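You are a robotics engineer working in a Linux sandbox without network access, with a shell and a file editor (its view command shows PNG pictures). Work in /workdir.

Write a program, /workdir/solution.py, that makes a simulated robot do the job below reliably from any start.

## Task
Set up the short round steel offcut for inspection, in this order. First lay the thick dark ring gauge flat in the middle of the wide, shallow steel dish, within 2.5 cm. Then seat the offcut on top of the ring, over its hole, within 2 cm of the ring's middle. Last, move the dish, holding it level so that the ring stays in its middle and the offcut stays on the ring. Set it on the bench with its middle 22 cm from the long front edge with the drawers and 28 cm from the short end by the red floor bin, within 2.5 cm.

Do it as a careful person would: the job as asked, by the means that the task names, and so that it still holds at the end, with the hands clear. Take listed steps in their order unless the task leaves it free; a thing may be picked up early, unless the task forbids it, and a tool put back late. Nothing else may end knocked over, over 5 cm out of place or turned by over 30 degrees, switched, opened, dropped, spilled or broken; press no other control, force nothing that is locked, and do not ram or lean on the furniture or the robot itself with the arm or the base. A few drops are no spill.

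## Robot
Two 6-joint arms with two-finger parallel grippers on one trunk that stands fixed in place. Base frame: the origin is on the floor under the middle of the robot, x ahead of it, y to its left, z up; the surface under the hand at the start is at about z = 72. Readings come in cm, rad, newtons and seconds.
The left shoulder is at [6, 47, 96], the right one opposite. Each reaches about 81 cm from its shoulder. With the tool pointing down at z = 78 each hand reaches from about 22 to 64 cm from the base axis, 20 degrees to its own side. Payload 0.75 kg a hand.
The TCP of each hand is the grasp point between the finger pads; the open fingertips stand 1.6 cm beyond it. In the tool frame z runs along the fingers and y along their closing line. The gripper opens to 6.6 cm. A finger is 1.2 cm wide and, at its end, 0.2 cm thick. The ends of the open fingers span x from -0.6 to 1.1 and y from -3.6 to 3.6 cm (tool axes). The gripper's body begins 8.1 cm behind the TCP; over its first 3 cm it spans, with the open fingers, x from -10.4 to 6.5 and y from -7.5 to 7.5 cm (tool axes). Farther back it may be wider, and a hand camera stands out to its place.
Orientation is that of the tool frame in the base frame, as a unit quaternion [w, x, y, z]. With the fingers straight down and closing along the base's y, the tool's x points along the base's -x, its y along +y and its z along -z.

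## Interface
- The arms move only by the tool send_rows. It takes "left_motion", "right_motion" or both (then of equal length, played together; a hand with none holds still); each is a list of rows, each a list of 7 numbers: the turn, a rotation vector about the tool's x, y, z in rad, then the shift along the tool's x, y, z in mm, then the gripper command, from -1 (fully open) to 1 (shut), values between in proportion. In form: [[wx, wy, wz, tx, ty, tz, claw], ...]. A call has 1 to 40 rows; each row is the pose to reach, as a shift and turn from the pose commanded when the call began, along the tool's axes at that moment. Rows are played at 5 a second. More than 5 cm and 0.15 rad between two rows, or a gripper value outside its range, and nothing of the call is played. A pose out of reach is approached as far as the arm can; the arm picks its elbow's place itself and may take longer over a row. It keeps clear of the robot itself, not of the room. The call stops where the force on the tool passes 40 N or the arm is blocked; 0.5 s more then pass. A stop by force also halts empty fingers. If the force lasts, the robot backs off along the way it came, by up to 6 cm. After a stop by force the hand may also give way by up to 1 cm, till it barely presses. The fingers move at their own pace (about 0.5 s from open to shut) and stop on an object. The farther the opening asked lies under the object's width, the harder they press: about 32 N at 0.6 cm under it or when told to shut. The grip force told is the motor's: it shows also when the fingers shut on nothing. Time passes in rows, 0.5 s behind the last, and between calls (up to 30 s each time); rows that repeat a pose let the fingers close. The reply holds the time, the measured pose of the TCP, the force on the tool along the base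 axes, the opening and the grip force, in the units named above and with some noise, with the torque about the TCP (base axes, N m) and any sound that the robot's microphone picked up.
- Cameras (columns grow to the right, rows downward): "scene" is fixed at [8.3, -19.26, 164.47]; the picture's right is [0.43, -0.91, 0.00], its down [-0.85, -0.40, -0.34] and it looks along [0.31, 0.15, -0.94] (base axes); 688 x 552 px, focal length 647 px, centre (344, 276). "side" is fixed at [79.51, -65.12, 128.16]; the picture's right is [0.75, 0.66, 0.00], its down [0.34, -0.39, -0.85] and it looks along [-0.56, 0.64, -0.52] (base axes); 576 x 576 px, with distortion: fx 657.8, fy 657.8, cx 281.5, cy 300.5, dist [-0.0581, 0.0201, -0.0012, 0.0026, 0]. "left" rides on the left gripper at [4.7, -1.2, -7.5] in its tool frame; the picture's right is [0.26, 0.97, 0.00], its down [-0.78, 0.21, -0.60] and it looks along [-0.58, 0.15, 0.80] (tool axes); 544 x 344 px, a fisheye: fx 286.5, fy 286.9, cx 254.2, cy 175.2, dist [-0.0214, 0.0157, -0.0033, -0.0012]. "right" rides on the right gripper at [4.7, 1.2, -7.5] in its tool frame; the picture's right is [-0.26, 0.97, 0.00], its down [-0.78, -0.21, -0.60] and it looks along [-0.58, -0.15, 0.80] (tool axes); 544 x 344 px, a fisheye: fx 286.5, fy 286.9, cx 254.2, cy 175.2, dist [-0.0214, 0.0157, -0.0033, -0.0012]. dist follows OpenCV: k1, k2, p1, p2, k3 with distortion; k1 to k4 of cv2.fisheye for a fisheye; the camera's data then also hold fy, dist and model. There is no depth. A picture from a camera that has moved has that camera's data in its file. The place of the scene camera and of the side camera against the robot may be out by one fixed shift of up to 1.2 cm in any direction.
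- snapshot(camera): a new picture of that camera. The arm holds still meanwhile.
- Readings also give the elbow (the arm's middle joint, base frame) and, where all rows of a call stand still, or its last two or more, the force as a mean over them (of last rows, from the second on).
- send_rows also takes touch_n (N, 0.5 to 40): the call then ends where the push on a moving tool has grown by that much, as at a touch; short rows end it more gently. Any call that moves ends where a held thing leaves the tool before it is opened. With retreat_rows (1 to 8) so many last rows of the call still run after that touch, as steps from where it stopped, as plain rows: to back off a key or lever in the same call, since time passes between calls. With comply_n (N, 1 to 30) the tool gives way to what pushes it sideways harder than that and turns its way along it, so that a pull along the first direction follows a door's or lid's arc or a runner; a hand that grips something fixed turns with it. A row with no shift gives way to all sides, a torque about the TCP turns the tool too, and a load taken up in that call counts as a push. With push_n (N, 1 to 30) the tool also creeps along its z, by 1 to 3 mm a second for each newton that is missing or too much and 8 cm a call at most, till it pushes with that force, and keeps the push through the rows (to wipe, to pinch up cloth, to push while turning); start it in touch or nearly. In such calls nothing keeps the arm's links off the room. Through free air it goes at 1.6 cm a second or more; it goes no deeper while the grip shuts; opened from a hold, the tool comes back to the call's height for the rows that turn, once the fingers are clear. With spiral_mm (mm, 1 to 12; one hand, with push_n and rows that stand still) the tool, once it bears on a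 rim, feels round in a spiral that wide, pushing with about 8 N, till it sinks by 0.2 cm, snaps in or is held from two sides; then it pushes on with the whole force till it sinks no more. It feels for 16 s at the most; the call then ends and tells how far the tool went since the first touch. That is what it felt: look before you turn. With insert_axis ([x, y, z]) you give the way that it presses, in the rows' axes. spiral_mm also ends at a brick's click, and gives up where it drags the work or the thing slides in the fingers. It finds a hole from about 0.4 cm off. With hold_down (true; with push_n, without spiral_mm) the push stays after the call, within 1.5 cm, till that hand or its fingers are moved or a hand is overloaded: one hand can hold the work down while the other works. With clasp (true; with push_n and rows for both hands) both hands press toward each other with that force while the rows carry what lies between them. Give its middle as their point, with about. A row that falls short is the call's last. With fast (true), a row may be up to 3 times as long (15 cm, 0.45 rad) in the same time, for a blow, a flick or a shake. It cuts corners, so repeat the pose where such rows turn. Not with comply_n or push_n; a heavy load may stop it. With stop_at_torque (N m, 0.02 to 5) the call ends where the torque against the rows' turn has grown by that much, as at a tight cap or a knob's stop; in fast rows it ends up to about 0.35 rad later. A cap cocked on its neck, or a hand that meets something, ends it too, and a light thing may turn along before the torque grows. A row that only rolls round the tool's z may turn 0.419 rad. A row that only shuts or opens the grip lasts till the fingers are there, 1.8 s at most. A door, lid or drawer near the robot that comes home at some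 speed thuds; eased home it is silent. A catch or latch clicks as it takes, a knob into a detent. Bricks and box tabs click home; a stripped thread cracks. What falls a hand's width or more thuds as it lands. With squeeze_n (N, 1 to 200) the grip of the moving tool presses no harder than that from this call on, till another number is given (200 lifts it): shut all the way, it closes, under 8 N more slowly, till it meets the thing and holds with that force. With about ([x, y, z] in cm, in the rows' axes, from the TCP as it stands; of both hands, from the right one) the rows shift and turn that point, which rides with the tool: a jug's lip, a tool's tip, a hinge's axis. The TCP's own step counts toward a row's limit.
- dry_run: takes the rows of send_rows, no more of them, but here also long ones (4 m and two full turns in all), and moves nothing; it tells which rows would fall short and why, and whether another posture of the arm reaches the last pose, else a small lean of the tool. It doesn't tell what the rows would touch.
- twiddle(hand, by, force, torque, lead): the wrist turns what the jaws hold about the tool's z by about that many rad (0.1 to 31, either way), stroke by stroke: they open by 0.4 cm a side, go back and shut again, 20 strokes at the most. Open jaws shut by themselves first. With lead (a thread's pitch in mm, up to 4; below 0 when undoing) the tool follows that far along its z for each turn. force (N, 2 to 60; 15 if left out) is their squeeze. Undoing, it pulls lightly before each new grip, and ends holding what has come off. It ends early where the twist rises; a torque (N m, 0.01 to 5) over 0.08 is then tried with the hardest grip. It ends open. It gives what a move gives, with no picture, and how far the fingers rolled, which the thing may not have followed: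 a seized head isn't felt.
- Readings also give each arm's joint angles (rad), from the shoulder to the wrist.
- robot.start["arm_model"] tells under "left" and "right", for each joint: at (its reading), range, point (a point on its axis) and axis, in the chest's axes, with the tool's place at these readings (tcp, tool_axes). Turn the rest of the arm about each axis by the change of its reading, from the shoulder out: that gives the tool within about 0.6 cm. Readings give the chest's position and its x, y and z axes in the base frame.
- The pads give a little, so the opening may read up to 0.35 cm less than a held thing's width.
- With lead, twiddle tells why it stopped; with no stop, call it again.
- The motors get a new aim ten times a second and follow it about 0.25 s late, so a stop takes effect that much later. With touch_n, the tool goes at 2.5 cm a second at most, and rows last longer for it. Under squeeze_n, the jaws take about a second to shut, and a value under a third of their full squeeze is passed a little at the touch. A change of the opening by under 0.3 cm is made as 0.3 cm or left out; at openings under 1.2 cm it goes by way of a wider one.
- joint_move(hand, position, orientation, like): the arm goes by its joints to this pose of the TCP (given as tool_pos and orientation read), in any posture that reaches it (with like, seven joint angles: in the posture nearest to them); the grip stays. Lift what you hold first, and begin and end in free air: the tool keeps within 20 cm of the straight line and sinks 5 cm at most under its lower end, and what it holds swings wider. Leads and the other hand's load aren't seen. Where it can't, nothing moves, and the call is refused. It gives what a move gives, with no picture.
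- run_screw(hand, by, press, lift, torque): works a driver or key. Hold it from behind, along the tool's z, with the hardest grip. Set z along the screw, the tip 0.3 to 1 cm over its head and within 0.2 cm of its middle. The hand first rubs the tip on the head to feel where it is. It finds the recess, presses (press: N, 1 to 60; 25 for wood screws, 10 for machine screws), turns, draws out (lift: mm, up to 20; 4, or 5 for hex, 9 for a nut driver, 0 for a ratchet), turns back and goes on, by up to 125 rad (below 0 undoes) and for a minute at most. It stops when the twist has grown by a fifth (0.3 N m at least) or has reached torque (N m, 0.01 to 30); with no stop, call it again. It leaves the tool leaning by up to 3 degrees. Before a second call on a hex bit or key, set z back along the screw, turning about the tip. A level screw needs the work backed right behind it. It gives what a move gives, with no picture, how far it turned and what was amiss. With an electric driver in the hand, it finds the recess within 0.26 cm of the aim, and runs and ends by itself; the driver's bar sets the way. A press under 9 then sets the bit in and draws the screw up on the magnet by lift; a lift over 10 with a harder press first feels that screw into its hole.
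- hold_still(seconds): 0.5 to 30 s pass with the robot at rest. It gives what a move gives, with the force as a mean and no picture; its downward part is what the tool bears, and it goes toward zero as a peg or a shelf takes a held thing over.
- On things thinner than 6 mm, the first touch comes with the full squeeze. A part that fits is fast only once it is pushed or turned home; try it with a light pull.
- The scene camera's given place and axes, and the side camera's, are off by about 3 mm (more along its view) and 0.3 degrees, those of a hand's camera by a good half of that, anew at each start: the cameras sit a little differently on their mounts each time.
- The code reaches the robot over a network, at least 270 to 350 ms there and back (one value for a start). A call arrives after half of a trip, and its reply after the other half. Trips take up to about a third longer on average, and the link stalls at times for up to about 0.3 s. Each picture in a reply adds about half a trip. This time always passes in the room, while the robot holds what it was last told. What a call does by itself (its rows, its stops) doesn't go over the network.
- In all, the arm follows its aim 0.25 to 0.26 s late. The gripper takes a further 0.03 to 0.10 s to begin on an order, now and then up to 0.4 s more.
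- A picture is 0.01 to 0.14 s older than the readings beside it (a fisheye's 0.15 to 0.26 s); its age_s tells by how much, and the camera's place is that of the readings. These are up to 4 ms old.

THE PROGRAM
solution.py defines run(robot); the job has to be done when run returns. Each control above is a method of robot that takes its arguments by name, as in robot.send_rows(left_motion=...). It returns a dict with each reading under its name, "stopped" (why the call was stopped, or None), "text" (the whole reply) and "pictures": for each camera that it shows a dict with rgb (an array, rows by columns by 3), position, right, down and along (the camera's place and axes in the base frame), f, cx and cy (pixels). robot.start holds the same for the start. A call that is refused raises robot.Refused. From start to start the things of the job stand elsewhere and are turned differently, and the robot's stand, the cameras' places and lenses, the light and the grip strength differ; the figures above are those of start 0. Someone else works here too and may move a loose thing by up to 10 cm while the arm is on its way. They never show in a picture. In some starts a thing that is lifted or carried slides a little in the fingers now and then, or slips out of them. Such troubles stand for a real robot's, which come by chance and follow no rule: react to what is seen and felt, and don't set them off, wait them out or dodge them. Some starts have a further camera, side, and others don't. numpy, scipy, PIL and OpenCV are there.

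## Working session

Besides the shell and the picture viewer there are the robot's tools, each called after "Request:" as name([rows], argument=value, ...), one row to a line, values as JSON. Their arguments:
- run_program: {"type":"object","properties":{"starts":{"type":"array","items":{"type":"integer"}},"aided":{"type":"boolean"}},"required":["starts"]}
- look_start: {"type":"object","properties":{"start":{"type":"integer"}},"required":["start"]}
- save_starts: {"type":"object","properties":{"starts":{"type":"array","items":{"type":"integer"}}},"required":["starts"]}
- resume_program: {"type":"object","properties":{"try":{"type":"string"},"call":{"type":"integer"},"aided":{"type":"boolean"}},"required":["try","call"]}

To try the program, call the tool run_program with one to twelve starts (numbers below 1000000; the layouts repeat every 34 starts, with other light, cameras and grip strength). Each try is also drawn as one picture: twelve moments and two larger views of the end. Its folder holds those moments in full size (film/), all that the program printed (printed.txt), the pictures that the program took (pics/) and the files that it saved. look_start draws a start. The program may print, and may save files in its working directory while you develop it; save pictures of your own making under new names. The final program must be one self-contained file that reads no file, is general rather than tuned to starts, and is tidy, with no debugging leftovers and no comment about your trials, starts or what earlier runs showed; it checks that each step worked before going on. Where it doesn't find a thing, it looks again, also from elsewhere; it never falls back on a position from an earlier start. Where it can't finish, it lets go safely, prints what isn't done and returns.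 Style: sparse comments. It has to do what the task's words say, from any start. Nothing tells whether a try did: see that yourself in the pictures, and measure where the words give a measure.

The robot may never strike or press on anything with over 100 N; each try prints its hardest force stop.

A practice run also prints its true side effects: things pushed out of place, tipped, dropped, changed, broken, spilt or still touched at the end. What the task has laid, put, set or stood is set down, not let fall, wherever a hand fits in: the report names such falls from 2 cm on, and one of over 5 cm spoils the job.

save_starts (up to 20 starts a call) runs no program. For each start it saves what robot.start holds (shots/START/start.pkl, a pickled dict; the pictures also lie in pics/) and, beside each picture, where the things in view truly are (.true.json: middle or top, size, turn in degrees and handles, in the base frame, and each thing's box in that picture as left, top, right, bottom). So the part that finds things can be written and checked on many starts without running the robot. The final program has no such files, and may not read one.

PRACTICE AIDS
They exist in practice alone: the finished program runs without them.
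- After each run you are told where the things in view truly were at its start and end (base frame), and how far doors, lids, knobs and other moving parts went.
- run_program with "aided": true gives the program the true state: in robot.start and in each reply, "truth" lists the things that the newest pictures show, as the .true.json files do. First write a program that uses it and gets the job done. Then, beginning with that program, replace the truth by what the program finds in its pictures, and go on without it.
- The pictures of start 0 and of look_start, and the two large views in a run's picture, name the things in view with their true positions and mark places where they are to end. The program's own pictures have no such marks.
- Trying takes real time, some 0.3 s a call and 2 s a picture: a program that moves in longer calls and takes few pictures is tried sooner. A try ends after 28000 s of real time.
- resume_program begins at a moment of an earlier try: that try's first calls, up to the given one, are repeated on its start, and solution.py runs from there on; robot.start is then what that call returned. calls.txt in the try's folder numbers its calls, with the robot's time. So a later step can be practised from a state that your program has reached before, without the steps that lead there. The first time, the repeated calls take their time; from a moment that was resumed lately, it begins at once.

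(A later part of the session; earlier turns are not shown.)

View /tmp/ly.png

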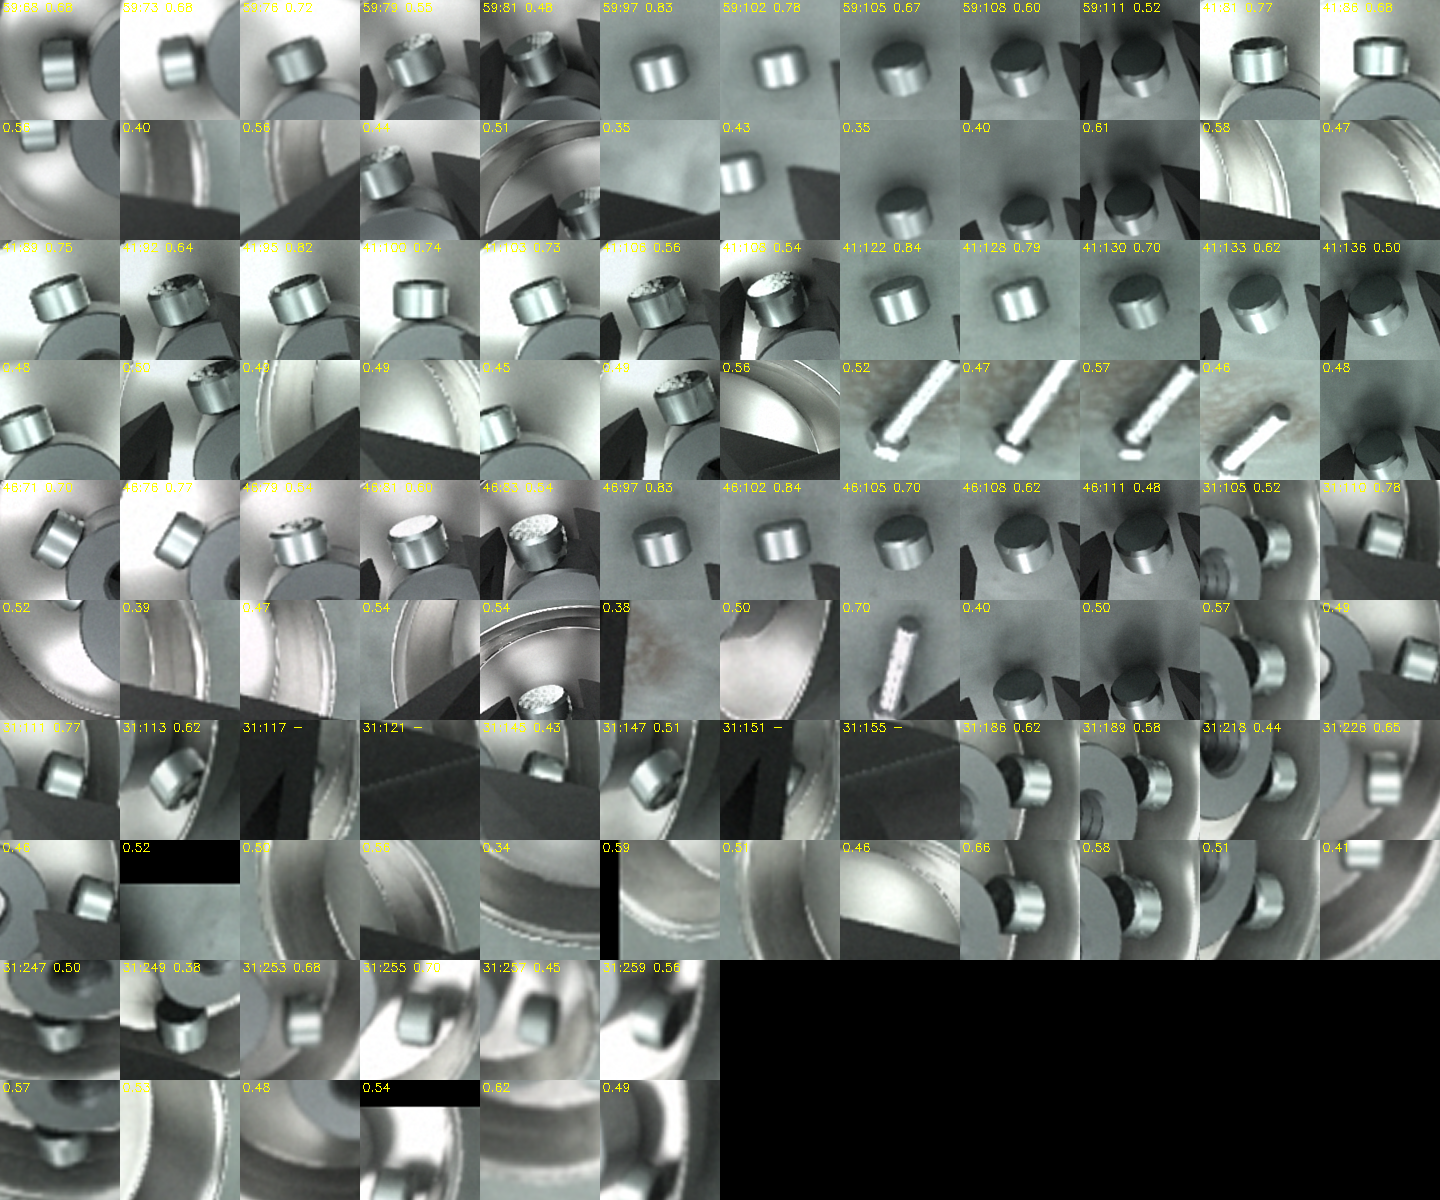

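```bash
cd /workdir/dev; wc -l main.py tail.py exp_d.py; cat main.py
```

```text
 1109 main.py
   44 tail.py
   39 exp_d.py
 1192 total
"""Stacks the ring gauge and the offcut in the steel dish, then carries the dish to its place.

Lengths are in cm and angles in rad. The scene camera's picture of the bench top serves as a map;
each hand picture is matched to it, which tells where that hand truly is.
"""
import copy
from contextlib import suppress
from dataclasses import dataclass, replace
from functools import partial
from itertools import takewhile
from typing import Callable

import cv2
import numpy as np
from scipy.ndimage import median_filter
from scipy.optimize import least_squares
from scipy.spatial import cKDTree
from scipy.spatial.transform import Rotation

FROM_FRONT, FROM_END = 22.0, 28.0
BENCH_Z = 72.0
BENCH_LOW, BENCH_HIGH = np.array([14.0, -75.0]), np.array([68.0, 40.0])
DISH_R, DISH_H, FLOOR_R, FLOOR_H = 7.38, 4.1, 6.3, 1.45
WALL_R, WALL_SLOPE, MOST_DROOP = 6.68, np.radians(18), np.radians(12)
RING_R, RING_H, HOLE_R = 2.53, 2.4, 1.1
CUT_R, CUT_H, LYING_R = 0.98, 1.4, 1.08

FULL_OPENING, WRIST_BACK, WRIST_REACH = 6.6, 20.0, 58.0
PLATFORM_X, PLATFORM_TOP = 18.0, 83.5
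TRAVEL_Z = 87.0
LANDING_LIFT, DISH_LIFT, DISH_HOP = 0.6, 1.4, 1.1
LOW_LIFT, HIGH_LIFT = 3.0, 4.9
SEAT_OFFSET = 0.75  # dead centre, the offcut tips into the hole's chamfer
HEADING_STEP, REGRIP_TURN = np.radians([15, 18])
TIP_LEANS, TIP_RISE = np.radians([-30, 20]), 0.6
DEAD_BAND = np.radians([0.35, 1.7, 0.0, 0.85, 0.55, 0.55, 0.35])
SKEW_SPREAD = np.repeat([0.015, 0.045, 0.005, 0.2, 0.9], (4, 3, 3, 3, 3))
FINGER = np.array([(s * x, y, z) for s in (1, -1) for x, y, z in
                   ((0.6, 0, 1.6), (0.6, 0.3, 1.6), (1.3, 0, -2), (1.9, 0, -5), (2.0, 3, -3.5), (2.2, 4.3, -6.5))])
BODY = np.array([(x, s * y, z) for s in (1, -1) for z in (-7.5, -11) for x, y in ((6.5, 2.5), (2, 7.5), (-2, 7.5), (-10.4, 2.5))])
DOWN = np.diag([-1.0, 1.0, -1.0])
UP, TCP = np.array([0.0, 0.0, 1.0]), np.zeros(3)
ROUNDS, SEARCHES, RETRIES = 24, 3, 8


class Setback(Exception):
    """A step did not work; the bench has to be looked at anew."""


class Missing(Setback):
    """A thing was not found anywhere on the bench."""


def turn(vector):
    return Rotation.from_rotvec(vector).as_matrix()


def turn_of(matrix):
    return Rotation.from_matrix(matrix).as_rotvec()


def orientation(angles):
    """Tool axes for a heading, a forward lean and a leftward lean of the fingers."""
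    heading, lean, side = angles
    return Rotation.from_euler("ZXY", (heading, side, -lean)).as_matrix() @ DOWN


def apart(a, b):
    return float(np.hypot(a[0] - b[0], a[1] - b[1]))


def circle(count):
    angles = np.linspace(0, 2 * np.pi, count, endpoint=False)
    return np.stack([np.cos(angles), np.sin(angles)], -1)


def blur(image, sigma):
    return cv2.GaussianBlur(image, (0, 0), sigma)


def sample(image, pixels):
    pixels = pixels.astype(np.float32)
    return cv2.remap(image, pixels[..., 0], pixels[..., 1], cv2.INTER_LINEAR, borderMode=cv2.BORDER_REPLICATE)


# Pictures

class View:
    """A picture with its camera."""

    def __init__(self, picture):
        self.lens = picture
        self.place = np.array(picture["position"], float)
        self.axes = np.array([picture[k] for k in ("right", "down", "along")], float)
        self.fisheye = picture.get("model") == "fisheye"
        self.rgb = picture["rgb"].astype(np.float32)
        self.grey = np.log(blur(self.rgb.mean(2), 0.6) + 8)
        self.free = np.pad(np.ones(np.array(self.grey.shape) - 4, np.float32), 2)
        self.slope = np.hypot(*np.gradient(blur(self.grey, 1.0)))
        busy = (self.slope > 0.035) | (blur(self.rgb, 1.0).max(2) > 245)
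        if self.fisheye:
            busy |= self.grey < np.log(50)
        self.plain = 1 - cv2.dilate(busy.astype(np.float32), np.ones((5, 5)))

    def moved(self, error, pivot):
        other = copy.copy(self)
        other.place = pivot + error[3:] + turn(error[:3]) @ (self.place - pivot)
        other.axes = self.axes @ turn(error[:3]).T
        return other

    def without(self, points):
        """The same view with the convex body around these points masked out."""
        other = copy.copy(self)
        mask = np.zeros_like(self.free)
        cv2.fillConvexPoly(mask, cv2.convexHull(self.project(points).astype(np.int32)), 1)
        other.free = self.free * (1 - cv2.dilate(mask, np.ones((9, 9))))
        return other

    def bend(self, angle):
        k, t = self.lens["dist"], angle * angle
        return 1 + t * (k[0] + t * (k[1] + t * (k[2] + t * k[3])))

    def project(self, points):
        x, y, z = np.moveaxis((points - self.place) @ self.axes.T, -1, 0)
        if self.fisheye:
            r = np.hypot(x, y) + 1e-9
            angle = np.minimum(np.arctan2(r, z), 1.5)
            scale = angle * self.bend(angle) / r
        else:
            scale = 1 / np.maximum(z, 1e-3)
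        c = self.lens
        return np.stack([c["cx"] + c["f"] * x * scale, c["cy"] + c.get("fy", c["f"]) * y * scale], -1)

    def flat(self, image, origin, shape, step, z):
        """The image laid out on the level plane z, rows along x, and where that plane is seen."""
        x, y = np.indices(shape) * step + np.reshape(origin, (2, 1, 1))
        points = np.stack([x, y, np.full_like(x, z)], -1)
        pixels = self.project(points)
        steep = self.place[2] - z > 0.4 * np.linalg.norm(points - self.place, axis=-1)
        return sample(image, pixels), steep & (sample(self.free, pixels) > 0.99)


class BenchMap:
    """The fine specks of the bench top, against which hand pictures are located."""

    STEP, ORIGIN, SHAPE = 0.15, np.array([0.0, -100.0]), (600, 1120)
    PATCH, WINDOW = 15, 420

    def __init__(self):
        self.specks = np.zeros(self.SHAPE, np.float32)
        self.known = np.zeros(self.SHAPE, bool)

    def texture(self, view, origin, shape):
        layers, seen = view.flat(np.dstack([view.grey, view.plain]), origin, shape, self.STEP, BENCH_Z)
        mask = (seen & (layers[..., 1] > 0.99)).astype(np.float32)

        def smooth(image, width):
            return blur(image * mask, width / self.STEP) / (blur(mask, width / self.STEP) + 1e-4)

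        fine = (smooth(layers[..., 0], 0.15) - smooth(layers[..., 0], 0.6)) * mask
        return np.clip(fine / np.sqrt(smooth(fine * fine, 2.0) + 1e-6), -3, 3), mask > 0

    def add(self, view):
        specks, seen = self.texture(view, self.ORIGIN, self.SHAPE)
        new = seen & ~self.known
        self.specks[new] = specks[new]
        self.known |= new

    def match(self, view, search):
        """Places on the bench, and for each how well its patch fits the map at every shift."""
        corner = np.rint((view.place[:2] + 12 * view.axes[2, :2] - self.ORIGIN) / self.STEP).astype(int) - self.WINDOW // 2
        specks, seen = self.texture(view, self.ORIGIN + corner * self.STEP, (self.WINDOW,) * 2)
        n, m = self.PATCH, self.PATCH + search
        places, fits = [], []
        for i in range(n, self.WINDOW - n, n):
            for j in range(n, self.WINDOW - n, n):
                u, v = corner + (i, j)
                patch = np.s_[i - n:i + n + 1, j - n:j + n + 1]
                if not (m <= u < self.SHAPE[0] - m and m <= v < self.SHAPE[1] - m) or seen[patch].mean() < 0.6:
                    continue
                if self.known[u - n:u + n + 1, v - n:v + n + 1].mean() > 0.4:
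                    around = self.specks[u - m:u + m + 1, v - m:v + m + 1]
                    fits.append(cv2.matchTemplate(around, specks[patch], cv2.TM_CCORR) / specks[patch].size)
                    places.append([*(self.ORIGIN + self.STEP * np.array([u, v])), BENCH_Z])
        return np.array(places), np.array(fits)

    def locate(self, view, pivot, guess, spread):
        """The turn about the pivot and the shift that lay the view onto the map, or None."""
        error = guess.copy()
        wide = spread[0] > 0.03
        for search, slack in ((40, 3.0), (10, 2.0), (5, 1.0), (4, 0.8))[0 if wide else 1:]:
            now = view.moved(error, pivot)
            places, fits = self.match(now, search)
            if len(places) < 15:
                return None
            rays = places - now.place
            slide = np.zeros((len(places), 2, 6))
            for k, axis in enumerate(np.eye(3)):
                for column, motion in ((k, np.cross(axis, places - pivot - error[3:])), (k + 3, axis[None])):
                    slide[:, :, column] = (motion - rays * motion[:, 2:] / rays[:, 2:])[:, :2] / self.STEP
            shifts = np.array([peak_of(fit, np.unravel_index(fit.argmax(), fit.shape)) for fit in fits]) - search
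            weight = np.clip(fits.max((1, 2)), 0.01, 1)
            start = self.consensus(slide, shifts, weight, fits, spread) if search > 10 else np.zeros(6)

            def misfit(step):
                miss = np.linalg.norm(slide @ step - shifts, axis=1) / slack
                return np.r_[np.sqrt(weight * np.arctan(miss ** 2) + 1e-9), 0.5 * (error + step - guess) / spread]

            step = least_squares(misfit, start, x_scale=spread).x
            error += step
        agree = np.linalg.norm(slide @ step - shifts, axis=1) < 1.2
        DEBUG and print('    reg', len(agree), agree.sum(), np.round(np.degrees(error[:3]), 1), np.round(error[3:], 2), 'wide' * int(wide))
        return error if agree.sum() >= max(14, 0.25 * len(agree)) else None

    @staticmethod
    def consensus(slide, shifts, weight, fits, spread):
        votes = np.array([np.maximum(blur(fit, 1.0), 0) ** 2 for fit in fits])
        count, search = len(fits), fits.shape[1] // 2
        random = np.random.default_rng(0)
        best, most = np.zeros(6), 0
        for _ in range(800):
            three = random.choice(count, 3, replace=False, p=weight ** 4 / np.sum(weight ** 4))
            A = slide[three].reshape(6, 6) * spread
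            step = np.linalg.solve(A.T @ A + 2 * np.eye(6), A.T @ shifts[three].ravel())
            cells = np.clip(np.rint(slide @ (step * spread)).astype(int) + search, 0, 2 * search)
            total = votes[np.arange(count), cells[:, 0], cells[:, 1]].sum()
            if total > most and np.abs(step).max() < 3.2:
                best, most = step * spread, total
        return best


def peak_of(score, cell):
    """The place of a peak, to a fraction of a cell."""
    low = np.maximum(np.array(cell) - 2, 0)
    weight = np.maximum(score[low[0]:cell[0] + 3, low[1]:cell[1] + 3] - score[cell] + 0.25 * abs(score[cell]), 1e-12)
    return low + (np.indices(weight.shape) * weight).sum((1, 2)) / weight.sum()


class Sheet:
    """The edges that a view shows on a level plane."""

    def __init__(self, view, low, high, z, finest=0.04):
        pixel = np.linalg.norm(np.r_[(low + high) / 2, BENCH_Z + 3] - view.place) / view.lens["f"]
        self.origin, self.step = low, float(np.clip(pixel, max(finest, (high - low).max() / 700), 0.12))
        shape = tuple(np.ceil((high - low) / self.step).astype(int) + 1)
        layers, seen = view.flat(np.dstack([view.grey, view.rgb]), low, shape, self.step, z)
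        self.grey, rgb = blur(layers[..., 0], 0.8), layers[..., 1:]
        self.tint = (rgb.max(2) - rgb.min(2)) / (rgb.max(2) + 20)
        self.seen = cv2.erode(seen.astype(np.float32), np.ones((5, 5)))
        gx, gy = np.gradient(self.grey)
        size = np.hypot(gx, gy) + 1e-9
        self.ux, self.uy = gx / size, gy / size
        self.edge = self.seen * size ** 2 / (size ** 2 + 0.015 ** 2)

    def band(self, inner, outer):
        n = int(outer / self.step) + 2
        x, y = np.mgrid[-n:n + 1, -n:n + 1] * self.step
        r = np.hypot(x, y)
        weight = np.clip(np.minimum(r - inner, outer - r) / self.step + 0.5, 0, 1)
        return weight / weight.sum(), np.arctan2(y, x)

    @staticmethod
    def sum(image, kernel):
        return cv2.filter2D(image, cv2.CV_32F, kernel.astype(np.float32), borderType=cv2.BORDER_CONSTANT)

    def mean(self, image, inner, outer):
        kernel = self.band(inner, outer)[0]
        return self.sum(image * self.seen, kernel) / np.maximum(self.sum(self.seen, kernel), 1e-3)

    def circle(self, radius, width, sign=0, least=0.55):
        """How well a circle fits round each cell; sign 1 is bright inside, -1 dark inside, 0 either."""
        kernel, angle = self.band(radius - width / 2, radius + width / 2)
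        if sign:
            a, b = -sign * self.ux, -sign * self.uy
        else:
            a, b, angle = self.ux ** 2 - self.uy ** 2, 2 * self.ux * self.uy, 2 * angle
        fit = self.sum(a * self.edge, kernel * np.cos(angle)) + self.sum(b * self.edge, kernel * np.sin(angle))
        return np.maximum(fit, 0) / np.maximum(self.sum(self.seen, kernel), least)

    def peaks(self, score, margin, count):
        m = int(margin / self.step)
        cells = np.argwhere(((score == cv2.dilate(score, np.ones((9, 9)))) & (score > 0.1))[m:-m, m:-m]) + m
        cells = sorted(map(tuple, cells), key=lambda cell: -score[cell])[:count]
        return [(self.origin + self.step * peak_of(score, cell), float(score[cell])) for cell in cells]


def trace(view, middle, z, radius, sign):
    """Fits a circle to the edge near it; gives its middle and the share of it that fits."""
    out = circle(48)
    pixel = np.linalg.norm(np.r_[middle, z] - view.place) / view.lens["f"]
    radii = radius + np.linspace(-1, 1, 21) * max(0.2, 2 * pixel)

    def along(image, r):
        xy = middle + out[:, None] * r[:, None]
        return sample(image, view.project(np.dstack([xy, np.full(xy.shape[:2], z)])))

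    step = along(view.grey, radii - pixel) - along(view.grey, radii + pixel)
    step = step * sign if sign else np.abs(step)
    best, seen = step.argmax(1), along(view.free, radii).min(1) > 0.99
    good = seen & (step.max(1) > 0.045) & (best > 0) & (best < 20)
    basis, offset, weight = np.c_[out, np.ones(48)], radii[best] - radius, 1.0 * good
    for scale in (3, 2, 1, 0.7, 0.7):
        fit = np.linalg.solve(basis.T * weight @ basis + np.diag([0.5, 0.5, 1]), basis.T * weight @ offset)
        weight = good / (1 + ((offset - basis @ fit) / (scale * max(pixel, 0.06))) ** 4)
    DEBUG > 1 and print('     trace', np.round(middle, 2), np.round(fit, 2), round(weight.sum() / max(seen.sum(), 26), 2))
    return middle + fit[:2], weight.sum() / max(seen.sum(), 26)


def dish_candidates(view, low, high, foot):
    pad = DISH_R + 1.5
    top, floor = (Sheet(view, low - pad, high + pad, foot + z, 0.08) for z in (DISH_H, FLOOR_H))
    least = 0.3 if view.fisheye else 0.5
    fit = np.sqrt(top.circle(DISH_R, 0.45, least=least) * floor.circle(FLOOR_R, 0.35, least=least))
    alone = np.clip(1.15 - top.circle(DISH_R + 0.8, 0.5, least=least), 0, 1)
    shine = top.mean(top.grey, 3.5, 6) - top.mean(top.grey, 7.8, 9)
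    return top.peaks(1.3 * fit * alone * np.clip(1.2 + 2 * shine, 0, 1), pad, 1)


def ring_candidates(view, low, high, foot):
    pad, z = RING_R + 0.5, foot + RING_H
    sheet = Sheet(view, low - pad, high + pad, z)
    fit = np.sqrt(sheet.circle(RING_R, 0.2) * sheet.circle(HOLE_R, 0.25, -1))
< truncated lines 328-823 >
...= [(TIP_LEANS, 0), (TIP_LEANS[::-1], 0)]
        else:
            grips = [((lean, lean), 0) for lean in np.radians(range(-30, 21, 5))]
        moves = []
        for leans, side in grips:
            wall, droop = np.sign(side) * WALL_R, np.sign(side) * MOST_DROOP
            depth = thing.tips + 0.5 + 0.3 * abs(np.sin(leans[0]))
            at = (0, 0, 1.1) + (0, wall, -depth) @ orientation((0, leans[0], side))
            fingers = np.array([(0, s * (thing.gap / 2 + out), z) for s in (1, -1) for out, z in ((0.3, 1.6), (2, -2))]) - at
            options = []
            for foot, lean, taking in zip((source, target), leans, (True, False)):
                headings = HEADING_STEP * (np.rint(arm.bearing(foot) / HEADING_STEP) + np.arange(-8, 9))
                if taking and tipping:  # across its round side
                    headings = headings[np.abs(np.sin(headings - thing.axis)) < 0.1]
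                heavy = thing is DISH and taking
                costs = np.max([[arm.strain(foot, (h, lean, side + d), at, heavy) for h in headings] for d in {0, droop}], axis=0)
                room = obstacles.query([(foot + fingers @ orientation((h, lean, side)).T)[:, :2] for h in headings])[0]
                crowded = taking or foot[2] < BENCH_Z + 1
                options.append((headings, costs + crowded * (np.maximum(2.5 - room, 0) ** 2).sum(1)))
            (takes, take_costs), (puts, put_costs) = options
            cost = take_costs[:, None] + put_costs + (0.5 if wall else 0.1) * np.abs(takes[:, None] - puts) + 12 * leans[0] ** 2
            i, j = np.unravel_index(cost.argmin(), cost.shape)
            moves.append(Move(arm, thing, source, target, at, (takes[i], leans[0], side), (puts[j], leans[1], side), cost[i, j]))
        return min(moves, key=lambda move: move.cost)

    def stops(self):
        """Places on the bench that both hands may reach."""
        return [np.array([max(self.goal[0] + dx, PLATFORM_X + 13), y, BENCH_Z]) for dx in (-10, -4, 2) for y in (-16, -10, -4, 2, 8)]

    def right(self, thing):
        """The move that tips the lying offcut onto its face on the open bench, or first takes it there."""
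        source, obstacles = self.places[thing.name], self.obstacles(thing)
        free = [stop for stop in self.stops() if obstacles.query(stop[:2])[0] > 8] or self.stops()
        moves = [self.plan(arm, thing, source, stop, obstacles) for arm in self.arms for stop in free]
        if source[2] == BENCH_Z and obstacles.query(source[:2])[0] > 5:
            tips = [self.plan(arm, thing, source, stop + TIP_RISE * UP, obstacles, True) for arm in self.arms for stop in free]
            moves = [move for move in tips if move.cost < 12] or moves
        best = min(moves, key=lambda move: move.cost + 0.02 * apart(source, move.target))
        if np.isinf(best.cost):
            raise Setback(f"the {thing.name} is out of reach")
        DEBUG and print('route', best.arm.side, 'lying', np.round(best.source), np.round(best.target, 1), np.round(np.degrees([best.take, best.put])).astype(int).tolist(), round(best.cost, 1))
        return best

    def route(self, thing, target):
        """The first move toward the target: straight there, or to a free place for the other hand."""
        source, obstacles = self.places[thing.name], self.obstacles(thing)

        def easiest(a, b):
            move = min((self.plan(arm, thing, a, b, obstacles) for arm in self.arms), key=lambda move: move.cost)
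            move.cost += 0.5 * self.crowding(obstacles, thing, a, b) if thing is DISH else 0
            return move

        best = easiest(source, target)
        least = best.cost
        for stop in self.stops():
            detour = 4 + 5 * self.crowding(obstacles, thing, stop, stop) + 0.02 * (apart(source, stop) + apart(stop, target))
            if detour < least and apart(source, stop) > 5:
                first = easiest(source, stop)
                total = detour + first.cost + easiest(stop, target).cost
                if total < least:
                    best, least = first, total
        if np.isinf(least):
            raise Setback(f"the {thing.name} or its place is out of reach")
        DEBUG and print('route', best.arm.side, thing.name, np.round(best.source), np.round(best.target), np.round(np.degrees([best.take, best.put])).astype(int).tolist(), round(least, 1))
        return best

    def pick(self, move):
        arm, thing = move.arm, move.thing
        clear = thing.height - thing.tips + 1.0

        def approach(back):
            arm.go(move.source, move.take, move.at + (0, 0, back), pace=1.2, within=0.15)

        def sight(needed):
            foot = thing.track(arm.look(), move.source)
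            if foot is None and needed:
                self.ghosts.append((thing.name, move.source))
                raise Setback(f"the {thing.name} is not where it was")
            if foot is not None and (needed or thing is not DISH or apart(foot, move.source) > 1):
                move.source = foot
            return (move.source - arm.point(move.at)) @ arm.axes

        for other in self.arms:
            if other is not arm:
                other.park()
        arm.claw = 1 - 2 * thing.gap / FULL_OPENING
        arm.travel(move.source, move.take, move.at + (0, 0, clear + 7))
        miss = sight(True)
        for _ in range(3):
            if np.hypot(*miss[:2]) > 0.5 or miss[2] > clear + 1:
                approach(clear)
                if np.hypot(*sight(True)[:2]) > 0.5:
                    approach(clear)
            approach(0)
            miss = sight(False)
            DEBUG and print('  off', np.round(miss, 2))
            if np.abs(miss).max() < 0.35:
                break
        if np.abs(miss).max() > 0.7:
            raise Setback(f"the fingers don't get around the {thing.name}")
        move.at = move.at + miss * (1, 0, 1)
        arm.fingers(0)
        if arm.opening > thing.snug:
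            turned = [np.add(move.take, (swing, 0, 0)) for swing in (REGRIP_TURN, -REGRIP_TURN)]
            take = min(turned, key=lambda angles: arm.strain(move.source, angles, move.at))
            if np.isfinite(arm.strain(move.source, take, move.at)):
                DEBUG and print("  regrip", arm.opening)
                move.source, move.take = np.r_[arm.point(move.at)[:2], move.source[2]], take
                arm.fingers(thing.gap)
                approach(0)
                arm.fingers(0)
        self.handled |= thing.name == "offcut"
        DEBUG and print("  gripped", thing.name, arm.opening)
        if not thing.held_by(arm):
            raise Setback(f"the fingers missed the {thing.name}")

    @staticmethod
    def check_hold(move):
        """Makes sure of the grip and notes how the thing lies in it; gives the picture."""
        arm, thing = move.arm, move.thing
        if not thing.held_by(arm):
            raise Setback(f"the {thing.name} slipped out")
        view = arm.look()
        foot = thing.find(view, arm.point(move.at), 1.2, 0.3) if thing.axis is None else None
        if foot is not None:
            DEBUG and print('  slid', np.round((foot - arm.point()) @ arm.axes - move.at, 2), arm.opening)
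            move.at = (foot - arm.point()) @ arm.axes
        return view

    def convey(self, move, place, angles):
        """Takes the ring or the offcut over a place, low, but clear of the dish's rim."""
        arm, start = move.arm, move.arm.point(move.at)
        path = np.linspace(start[:2], place[:2], 41)
        near = np.flatnonzero(np.linalg.norm(path - self.places["dish"][:2], axis=1) < DISH.radius + move.thing.radius + 4)
        if not len(near):
            legs = [(start, LOW_LIFT), (place, LOW_LIFT)]
        else:
            legs = [(start, LOW_LIFT), (path[near[0]], LOW_LIFT)] if near[0] else []
            legs += [(path[near[0]], HIGH_LIFT), (place, HIGH_LIFT)]
        for k, (xy, lift) in enumerate(legs):
            share = apart(xy, start) / max(apart(place, start), 1e-6)
            arm.go([*xy[:2], BENCH_Z + lift], arm.angles + share * (angles - arm.angles), move.at, pace=1.2 if k else 0.5, within=0.3)
            if k == 0:
                self.check_hold(move)

    def aim(self, move, holder):
        """Hovers with the held thing right over its place, on the holder as it stands now; gives that place."""
        arm, target = move.arm, move.target
        foot = None if holder is None else self.places[holder.name]
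        for attempt in range(6):
            view = self.check_hold(move).without(move.thing.outline(arm.point(move.at)))
            if holder is not None:
                foot = holder.track(view, foot)
                if foot is None:
                    raise Setback(f"the {holder.name} is not where it was")
                target = move.target + foot - self.places[holder.name]
            miss = arm.point(move.at) - target
            if np.hypot(*miss[:2]) < 0.2 + 0.1 * attempt and miss[2] < 1.5:
                return target
            if np.hypot(*miss[:2]) > 1.2:
                arm.go(target + miss[2] * UP, move.put, move.at, pace=0.8, within=0.3)
            arm.go(target + 0.9 * UP, move.put, move.at, pace=0.8, within=0.15)
        raise Setback(f"the {move.thing.name} doesn't get to its place")

    def carry(self, move):
        """Takes the dish over its place, just clear of the bench, leaning the hand to keep it level."""
        arm, at, view = move.arm, move.at, move.arm.look()
        start = arm.point(at)
        balance = Balance(arm, view, at, start + self.places["ring"] - self.places["dish"] + RING_H * UP)
        count = int(apart(start, move.target) / 12) + 2
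        stations, obstacles = np.linspace(start, move.target, count), self.obstacles(DISH)
        sign = np.sign(move.take[2])
        lean = sign * MOST_DROOP / 3
        try:
            for k, heading in enumerate(np.linspace(move.take[0], move.put[0], count)):
                crowded = self.crowding(obstacles, DISH, stations[max(k - 1, 0)], stations[min(k + 1, count - 1)]) > 2.2
                place = stations[k] + (DISH_LIFT + crowded * DISH_HOP) * UP
                for _ in range(3):
                    pace = 0.9 if apart(place, arm.point(at)) > 3 else 0.35
                    arm.go(place, (heading, 0, move.take[2] + lean), at, pace=pace, within=0.35)
                    found = balance.measure()
                    if found is None or not DISH.held_by(arm) or sign * found[0] > MOST_DROOP + 0.07:
                        raise Setback("the dish has shifted in the fingers")
                    droop, at = found
                    lean, before = sign * np.clip(sign * droop, 0, MOST_DROOP), lean
                    if abs(lean - before) < 0.04 and np.linalg.norm(arm.point(at) - place) < 0.7:
                        break
        finally:
            foot = arm.point(at)
            arm.go([*foot[:2], min(foot[2], BENCH_Z + LANDING_LIFT)], None, at, pace=0.35, within=0.3, tries=1)

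    def put(self, move, target):
        """Lowers the held thing till it stands."""
        arm = move.arm
        arm.go(target + 0.1 * UP, (arm.angles[0], *move.put[1:]), move.at, pace=0.35, tries=1)
        for force in (1.5, 3, 5):
            arm.touch_down(force)
            DEBUG and print('  down', np.round(arm.point(move.at) - target, 2))
            if arm.point(move.at)[2] < target[2] + 0.4:
                break
        DEBUG and arm.look()
        self.places[move.thing.name] = arm.point(move.at)

    def put_back(self, move):
        """Sets the held thing down where it came from, or else right below."""
        if move.thing is not DISH:
            with suppress(Setback):
                self.convey(move, move.source, move.take)
                return self.put(move, move.source)
        with suppress(Setback):
            if move.thing.held_by(move.arm):
                self.put(move, np.r_[move.arm.point(move.at)[:2], BENCH_Z])

    def transfer(self, move, holder):
        arm, thing = move.arm, move.thing
        try:
            self.pick(move)
            if thing is DISH:
                self.carry(move)
                self.put(move, move.target)
            else:
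                self.convey(move, move.target, move.put)
                self.put(move, self.aim(move, holder))
                self.seated = holder is BEDDED_RING
        except Setback:
            if thing.held_by(arm):
                self.put_back(move)
            raise
        finally:
            if arm.claw == 1:
                arm.fingers(thing.gap)
            arm.back_off(BENCH_Z + 9, pace=1.0)
            DEBUG and arm.look()

    def open_steps(self):
        """For each step not done: what to move, where to, onto what, and its words."""
        dish, ring, offcut = (self.places.get(name) for name in ("dish", "ring", "offcut"))

        def near(a, b, limit):
            return a is not None and b is not None and apart(a, b) < limit

        steps = []
        if not near(ring, dish, 1.8):
            steps.append((self.kinds.get("ring"), DISH, "lay the ring in the middle of the dish"))
        if not near(offcut, ring, 1.5) or self.kinds["offcut"] is not OFFCUT:
            steps.append((self.kinds.get("offcut"), BEDDED_RING, "seat the offcut on the ring"))
        if not near(dish, self.goal, 1.6):
            steps.append((DISH, None, "move the dish to its place"))
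        return steps

    def uphill(self):
        """The way from the dish's middle to where it will be pinched, from which it sags."""
        heading, side = 0, 1
        with suppress(Setback):
            heading, _, side = self.route(DISH, self.goal).take
        return -np.sign(side) * orientation((heading, 0, 0))[:, 1]

    def advance(self):
        """Looks at the bench and makes the next move; False if none is left."""
        if self.goal is None:
            self.find_goal()
        self.survey()
        for thing, holder, _ in self.open_steps():
            target = self.goal if holder is None else self.places[holder.name] + holder.seat * UP
            if thing is OFFCUT:
                target += SEAT_OFFSET * self.uphill()
            move = self.route(thing, target) if thing.axis is None else self.right(thing)
            self.transfer(move, holder if move.target is target else None)
            return True
        return False


def run(robot):
    job, setbacks = Job(robot), []
    for _ in range(ROUNDS):
        try:
            if not job.advance():
                break
            setbacks.clear()
        except Setback as setback:
            print(f"Setback: {setback}.")
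            setbacks.append(setback)
            if len(setbacks) == RETRIES or sum(isinstance(s, Missing) for s in setbacks) == SEARCHES:
                break
    for arm in job.arms:
        with suppress(Setback):
            arm.park()
    left = [words for _, _, words in job.open_steps()]
    print("Not done: " + "; ".join(left) + "." if left else "Done.")


DEBUG = 0
```

```bash
cd /workdir/dev; sed -n 318,580p main.py
```

```text
def ring_candidates(view, low, high, foot):
    pad, z = RING_R + 0.5, foot + RING_H
    sheet = Sheet(view, low - pad, high + pad, z)
    fit = np.sqrt(sheet.circle(RING_R, 0.2) * sheet.circle(HOLE_R, 0.25, -1))
    plain = np.clip(1.3 - sheet.mean(sheet.edge, 1.6, 2.1), 0, 1)
    grey = np.clip(2.5 - 5 * sheet.mean(sheet.tint, 1.4, 2.3), 0, 1)
    found = [(*trace(view, xy, z, RING_R, 0), score) for xy, score in sheet.peaks(fit * plain * grey, pad, 3)]
    return [(xy, np.sqrt(share * score)) for xy, share, score in found]


def bedded_ring_candidates(view, low, high, foot):
    pad, z = RING_R + 1.5, foot + RING_H
    sheet = Sheet(view, low - pad, high + pad, z)
    dark = np.clip(0.7 + 2 * (sheet.mean(sheet.grey, 3.2, 4) - sheet.mean(sheet.grey, 1.7, 2.4)), 0, 1)
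    found = [(*trace(view, xy, z, RING_R, 0), score) for xy, score in sheet.peaks(sheet.circle(RING_R, 0.2) * dark, pad, 3)]
    return [(xy, np.sqrt(share * score)) for xy, share, score in found]


def offcut_candidates(view, low, high, foot):
    pad, z = 3.0, foot + CUT_H
    sheet = Sheet(view, low - pad, high + pad, z)
    plain = np.clip((1.7 if view.fisheye else 1.35) - sheet.mean(sheet.edge, 1.9, 3.0), 0, 1)
    grey = np.clip(2.5 - 5 * sheet.mean(sheet.tint, -1, 0.8), 0, 1)
    found = [(*trace(view, xy, z, CUT_R, 1), score) for xy, score in sheet.peaks(sheet.circle(CUT_R, 2 * sheet.step, 1) * plain * grey, pad, 8)]
    return [(xy, share * score) for xy, share, score in found]


def lying_candidates(axis, view, low, high, foot):
    """The offcut on its side with its axis at this heading, by its outline and the streaks of light along it."""
    pad, z = 3.0, foot + LYING_R
    sheet = Sheet(view, low - pad, high + pad, z, 0.08)
    rows, columns = np.indices(sheet.grey.shape, np.float32)
    way = np.exp(1j * axis)
    # Complex numbers in the offcut's own axes; 'shear' is how far a point seems to shift for each cm of height.
    shear = (complex(*sheet.origin - view.place[:2]) + sheet.step * (rows + 1j * columns)) / way / (view.place[2] - z)
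    edges = sheet.edge * ((sheet.ux + 1j * sheet.uy) / way) ** 2
    layers = np.dstack([edges.real, edges.imag, sheet.seen]).astype(np.float32)

    def fit(marks):
        total, seen = 0, 0
        for point, tangent in marks:
            shift = point * way / sheet.step
            found = sample(layers, np.dstack([columns + shift.imag, rows + shift.real]))
            total -= ((found[..., 0] + 1j * found[..., 1]) * np.conj(tangent) / tangent).real
            seen += found[..., 2]
        return np.maximum(total, 0) / np.maximum(seen, 0.55 * len(marks))

    flank = LYING_R * (1j + shear.imag * shear) / np.hypot(1, shear.imag)
    bulge, along = np.sign(shear.real) * shear, np.linspace(-0.4, 0.4, 5) * CUT_H
    sides = fit([(x + side * flank, 1) for x in along for side in (1, -1)])
    streaks = fit([(x + side * flank + 0.5 * shear, 1) for x in along[1:4] for side in (-0.5, -0.25, 0.25, 0.5)])
    ends = fit([(end * (CUT_H / 2 + LYING_R * (1j * np.sin(t) + np.cos(t) * bulge)), 1j * np.cos(t) - np.sin(t) * bulge)
                for t in np.linspace(-0.9, 0.9, 5) for end in (1, -1)])
    grey = np.clip(2.5 - 5 * sheet.mean(sheet.tint, -1, 0.8), 0, 1)
    return sheet.peaks((np.cbrt(sides * streaks * ends) * grey).astype(np.float32), pad, 3)


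def find_clutter(view):
    """Points of the bench at which the view shows sharp edges, not just stains or shadows."""
    step = 0.4
    shape = tuple(((BENCH_HIGH - BENCH_LOW + (8, 0)) / step).astype(int))
    slope, seen = view.flat(cv2.dilate(view.slope, np.ones((5, 5))), BENCH_LOW, shape, step, BENCH_Z + 1)
    busy = cv2.morphologyEx((seen & (slope > 0.065)).astype(np.uint8), cv2.MORPH_OPEN, np.ones((4, 4)))
    return BENCH_LOW + step * np.argwhere(busy)


def find_edge(view, low, high, axis, inward):
    """The innermost long, sharp, straight edge across this axis: a point on it and its inward normal."""
    step, low = 0.15, np.array(low)
    grey, seen = view.flat(view.grey, low, tuple(((high - low) / step).astype(int)), step, BENCH_Z)
    grey, seen = (np.moveaxis(image, axis, 0) for image in (blur(grey, 1.0), cv2.erode(seen.astype(np.float32), np.ones((7, 7)))))
    rise = np.gradient(grey, axis=0)
    rise -= median_filter(rise, (17, 1))
    sharp = seen * rise ** 2 / (rise ** 2 + 0.015 ** 2)
    rows, columns = np.indices(sharp.shape)
    slopes = np.linspace(-0.14, 0.14, 57)
    fit = []
    for slope in slopes:
        pixels = np.dstack([columns, rows + slope * (columns - columns.mean())])
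        fit.append(sample(sharp, pixels).sum(1) / np.maximum(sample(seen, pixels).sum(1), 14 / step))
    fit = np.array(fit, np.float32)
    cells = np.argwhere((fit == cv2.dilate(fit, np.ones((113, 13)))) & (fit > 0.5))
    DEBUG and print('    edges', [(float(round(low[axis] + step * c[1], 1)), float(round(slopes[c[0]], 3)), round(float(fit[tuple(c)]), 2)) for c in cells])
    if not len(cells):
        return None
    k, row = peak_of(fit, tuple(cells[np.argmax(inward * cells[:, 1])]))
    point, normal = (low + high) / 2, np.full(2, -np.interp(k, range(len(slopes)), slopes))
    point[axis], normal[axis] = low[axis] + step * row, 1
    return point, inward * normal / np.linalg.norm(normal)


# Things

@dataclass(frozen=True)
class Thing:
    name: str
    candidates: Callable
    radius: float
    height: float
    gap: float  # opening of the fingers on the way in
    widths: tuple  # openings that mean it is held
    tips: float  # height of the fingertips over its foot
    seat: float = 0.0  # height at which it bears another thing
    room: float = 0.0  # how far from its middle that thing may lie
    snug: float = np.inf  # widest opening of a grip that can be trusted
    faint: float = 0.35  # least score that confirms it where it was seen before
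    axis: float = None  # heading of its axis, if it lies on its side

    def sightings(self, view, foot, reach):
        """Where the middle of its foot might be, around this one and at the same height, with scores."""
        found = [(np.r_[xy, foot[2]], score) for xy, score in self.candidates(view, foot[:2] - reach, foot[:2] + reach, foot[2])]
        DEBUG and print('    find', self.name, np.round(foot, 1), '->', *[f'{np.round(f[:2], 2)} {c:.2f}' for f, c in sorted(found, key=lambda f: -f[1])[:2]])
        return found

    def find(self, view, foot, reach, least):
        foot, score = max(self.sightings(view, foot, reach), key=lambda sighting: sighting[1], default=(None, 0))
        return foot if score >= least else None

    def track(self, view, foot):
        """Where it lies now, or None; a faint match counts only close to where it was."""
        found = self.find(view, foot, 3.0, 0.6)
        return self.find(view, foot, 1.0, self.faint) if found is None else found

    def held_by(self, arm):
        return arm.claw == 1 and self.widths[0] < arm.opening < self.widths[1]

    def outline(self, foot):
        rim = (self.radius + 0.1) * np.c_[circle(36), np.zeros(36)]
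        return foot + np.r_[rim, rim + self.height * UP]


DISH = Thing("dish", dish_candidates, 7.5, 4.2, 3.4, (0.08, 1.2), 1.65, FLOOR_H, FLOOR_R - 0.5)
RING = Thing("ring", ring_candidates, RING_R, RING_H, FULL_OPENING, (4.5, 5.6), 0.45, RING_H, RING_R, snug=5.13)
BEDDED_RING = replace(RING, candidates=bedded_ring_candidates)
OFFCUT = Thing("offcut", offcut_candidates, 1.1, CUT_H, 4.6, (1.6, 2.5), 0.3, faint=0.22)
LYING = [Thing("offcut", partial(lying_candidates, axis), 1.25, 2 * LYING_R, 3.6, (1.0, 2.7), 0.3, axis=axis)
         for axis in HEADING_STEP * np.arange(12)]
STACK = (DISH, RING, OFFCUT)


# Arms

class Arm:
    """One arm. Its places are those of the bench map: the readings set right by 'error'.

    That error follows from the 'skew' (offsets of the joints, of the tool and of the map),
    which a Kalman filter learns from the hand's pictures.
    """

    def __init__(self, robot, side, bench):
        self.robot, self.side, self.bench = robot, side, bench
        self.model = {k: np.array(v, float) for k, v in robot.start["arm_model"][side].items()}
        self.chest = np.array(robot.start["chest position"], float)
        self.shoulder = self.chest + self.model["point"][1]
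        self.skew, self.doubt, self.sure = np.zeros(16), np.diag(SKEW_SPREAD ** 2), False
        self.slack, self.claw, self.easy_reach = np.zeros(7), -1.0, 50.0
        self.read(robot.start)

    def read(self, reply):
        w, *xyz = reply[self.side + "_orientation"]
        self.read_axes = Rotation.from_quat([*xyz, w]).as_matrix()
        self.read_place = np.array(reply[self.side + "_tool_pos"], float)
        self.joints = np.array(reply[self.side + "_joint angles"], float)
        self.opening, self.force = reply[self.side + "_opening"], reply[self.side + "_force"]
        self.error = self.sensitivity(self.joints) @ self.skew

    @property
    def axes(self):
        return turn(self.error[:3]) @ self.read_axes

    @property
    def angles(self):
        heading, side, lean = Rotation.from_matrix(self.axes @ DOWN).as_euler("ZXY")
        bearing = self.bearing(self.point())
        return np.array([bearing + (heading - bearing + np.pi) % (2 * np.pi) - np.pi, -lean, side])

    def point(self, at=TCP):
        return self.read_place + self.error[3:] + at @ self.axes.T

    def bearing(self, place):
        return np.arctan2(*(place[:2] - self.shoulder[:2])[::-1])

    def forward(self, joints):
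        R, t, axes, points = np.eye(3), self.chest, [], []
        for axis, point, angle in zip(self.model["axis"], self.model["point"], joints - self.model["at"]):
            axes.append(R @ axis)
            points.append(t + R @ point)
            R = R @ turn(axis * angle)
            t = points[-1] - R @ point
        tcp = t + R @ self.model["tcp"]
        jacobian = np.c_[np.cross(axes, tcp - np.array(points)), WRIST_BACK * np.array(axes)].T
        return tcp, R @ self.model["tool_axes"].T, jacobian

    def sensitivity(self, joints):
        _, R, J = self.forward(joints)
        return np.c_[np.r_[J[3:] / WRIST_BACK, J[:3]], np.kron(np.eye(2), R), np.eye(6)[:, 3:]]

    def solve(self, place, axes, joints):
        for _ in range(2):
            tcp, R, J = self.forward(joints)
            miss = np.r_[place - tcp, WRIST_BACK * turn_of(axes @ R.T)]
            joints = joints + J.T @ np.linalg.solve(J @ J.T + 0.3 * np.eye(6), miss)
        return joints

    def strain(self, place, angles, at, heavy=False):
        """How awkward a pose is; infinite if out of reach or too near the robot's platform."""
        R = orientation(angles)
        tcp = place - R @ at
        wrist = tcp - self.skew[-3:] - WRIST_BACK * R[:, 2] - self.shoulder
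        body = tcp - self.skew[-3:] + BODY @ R.T
        room = np.maximum(body[:, 0] - PLATFORM_X, body[:, 2] - PLATFORM_TOP - 3).min()
        reach = np.linalg.norm(wrist)
        if reach > WRIST_REACH or np.hypot(*wrist[:2]) < 19 or room < 0.8:
            return np.inf
        return (0.06 * max(reach - self.easy_reach + 10 * heavy, 25 - reach, 0) ** 2 + 0.3 * max(3.5 - room, 0) ** 2
                + 0.3 * abs(angles[0] - self.bearing(tcp)))

    def play(self, rows, **options):
        try:
            reply = self.robot.send_rows(**{self.side + "_motion": np.array(rows, float).tolist()}, **options)
        except self.robot.Refused as refusal:
            raise Setback(f"the {self.side} arm refused a move: {refusal}") from refusal
        before = self.joints
        self.read(reply)
        self.doubt[:13, :13] += np.diag((0.15 * SKEW_SPREAD[:13]) ** 2) * min(np.abs(self.joints - before).max(), 1)
        if reply["stopped"]:
            self.slack[:] = 0
            self.easy_reach -= 2 * ("force" in reply["stopped"])
            raise Setback(f"the {self.side} arm {reply['stopped']}")

    def follow(self, path):
        """Goes through poses, commanding each joint beyond its dead band the way that it moves."""
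        tcp, R, _ = self.forward(self.joints)
        offset, twist = tcp - self.read_place, R @ self.read_axes.T
        first, lead = self.joints, self.slack.copy()
        origin, frame, _ = self.forward(first + lead)
        joints, held, rows = first, first.copy(), []
        for place, axes in path:
            for _ in range(2):
                error = self.sensitivity(joints) @ self.skew
                joints = self.solve(place - error[3:] + offset, twist @ turn(-error[:3]) @ axes, joints)
            moves = np.abs(joints - held) > 0.0015
            lead[moves] = (np.sign(joints - held) * DEAD_BAND / 2)[moves]
            held[moves] = joints[moves]
            tcp, R, _ = self.forward(held + lead)
            rows.append([*turn_of(frame.T @ R), *(10 * (tcp - origin) @ frame), self.claw])
        self.play(rows + rows[-1:] * 2)
        DEBUG and _LOG.append(('follow', (self.side, len(path), first, held.copy(), self.slack.copy(), lead.copy(), self.joints), None))
        stuck = np.abs(self.joints - first) < 0.003
        lag = held + lead - self.joints
        self.slack = np.where(stuck, np.clip(lag, -DEAD_BAND / 2, DEAD_BAND / 2), lead)
        if abs(self.force[2]) > 17:  # a straining shoulder is not urged any harder
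            self.slack[1] = lag[1]

    def go(self, place, angles=None, at=TCP, pace=2.6, within=0.5, tries=2):
        """Takes the tool's point 'at' straight to a place, by so many cm a row."""
        place = np.array(place, float)
        angles = self.angles if angles is None else np.array(angles, float)
        for _ in range(6):
            start, begin = self.point(at), self.angles
            way, swing = np.linalg.norm(place - start), np.linalg.norm(angles - begin)
            if not tries or (way < within and swing < 0.02 + 0.04 * within):
```

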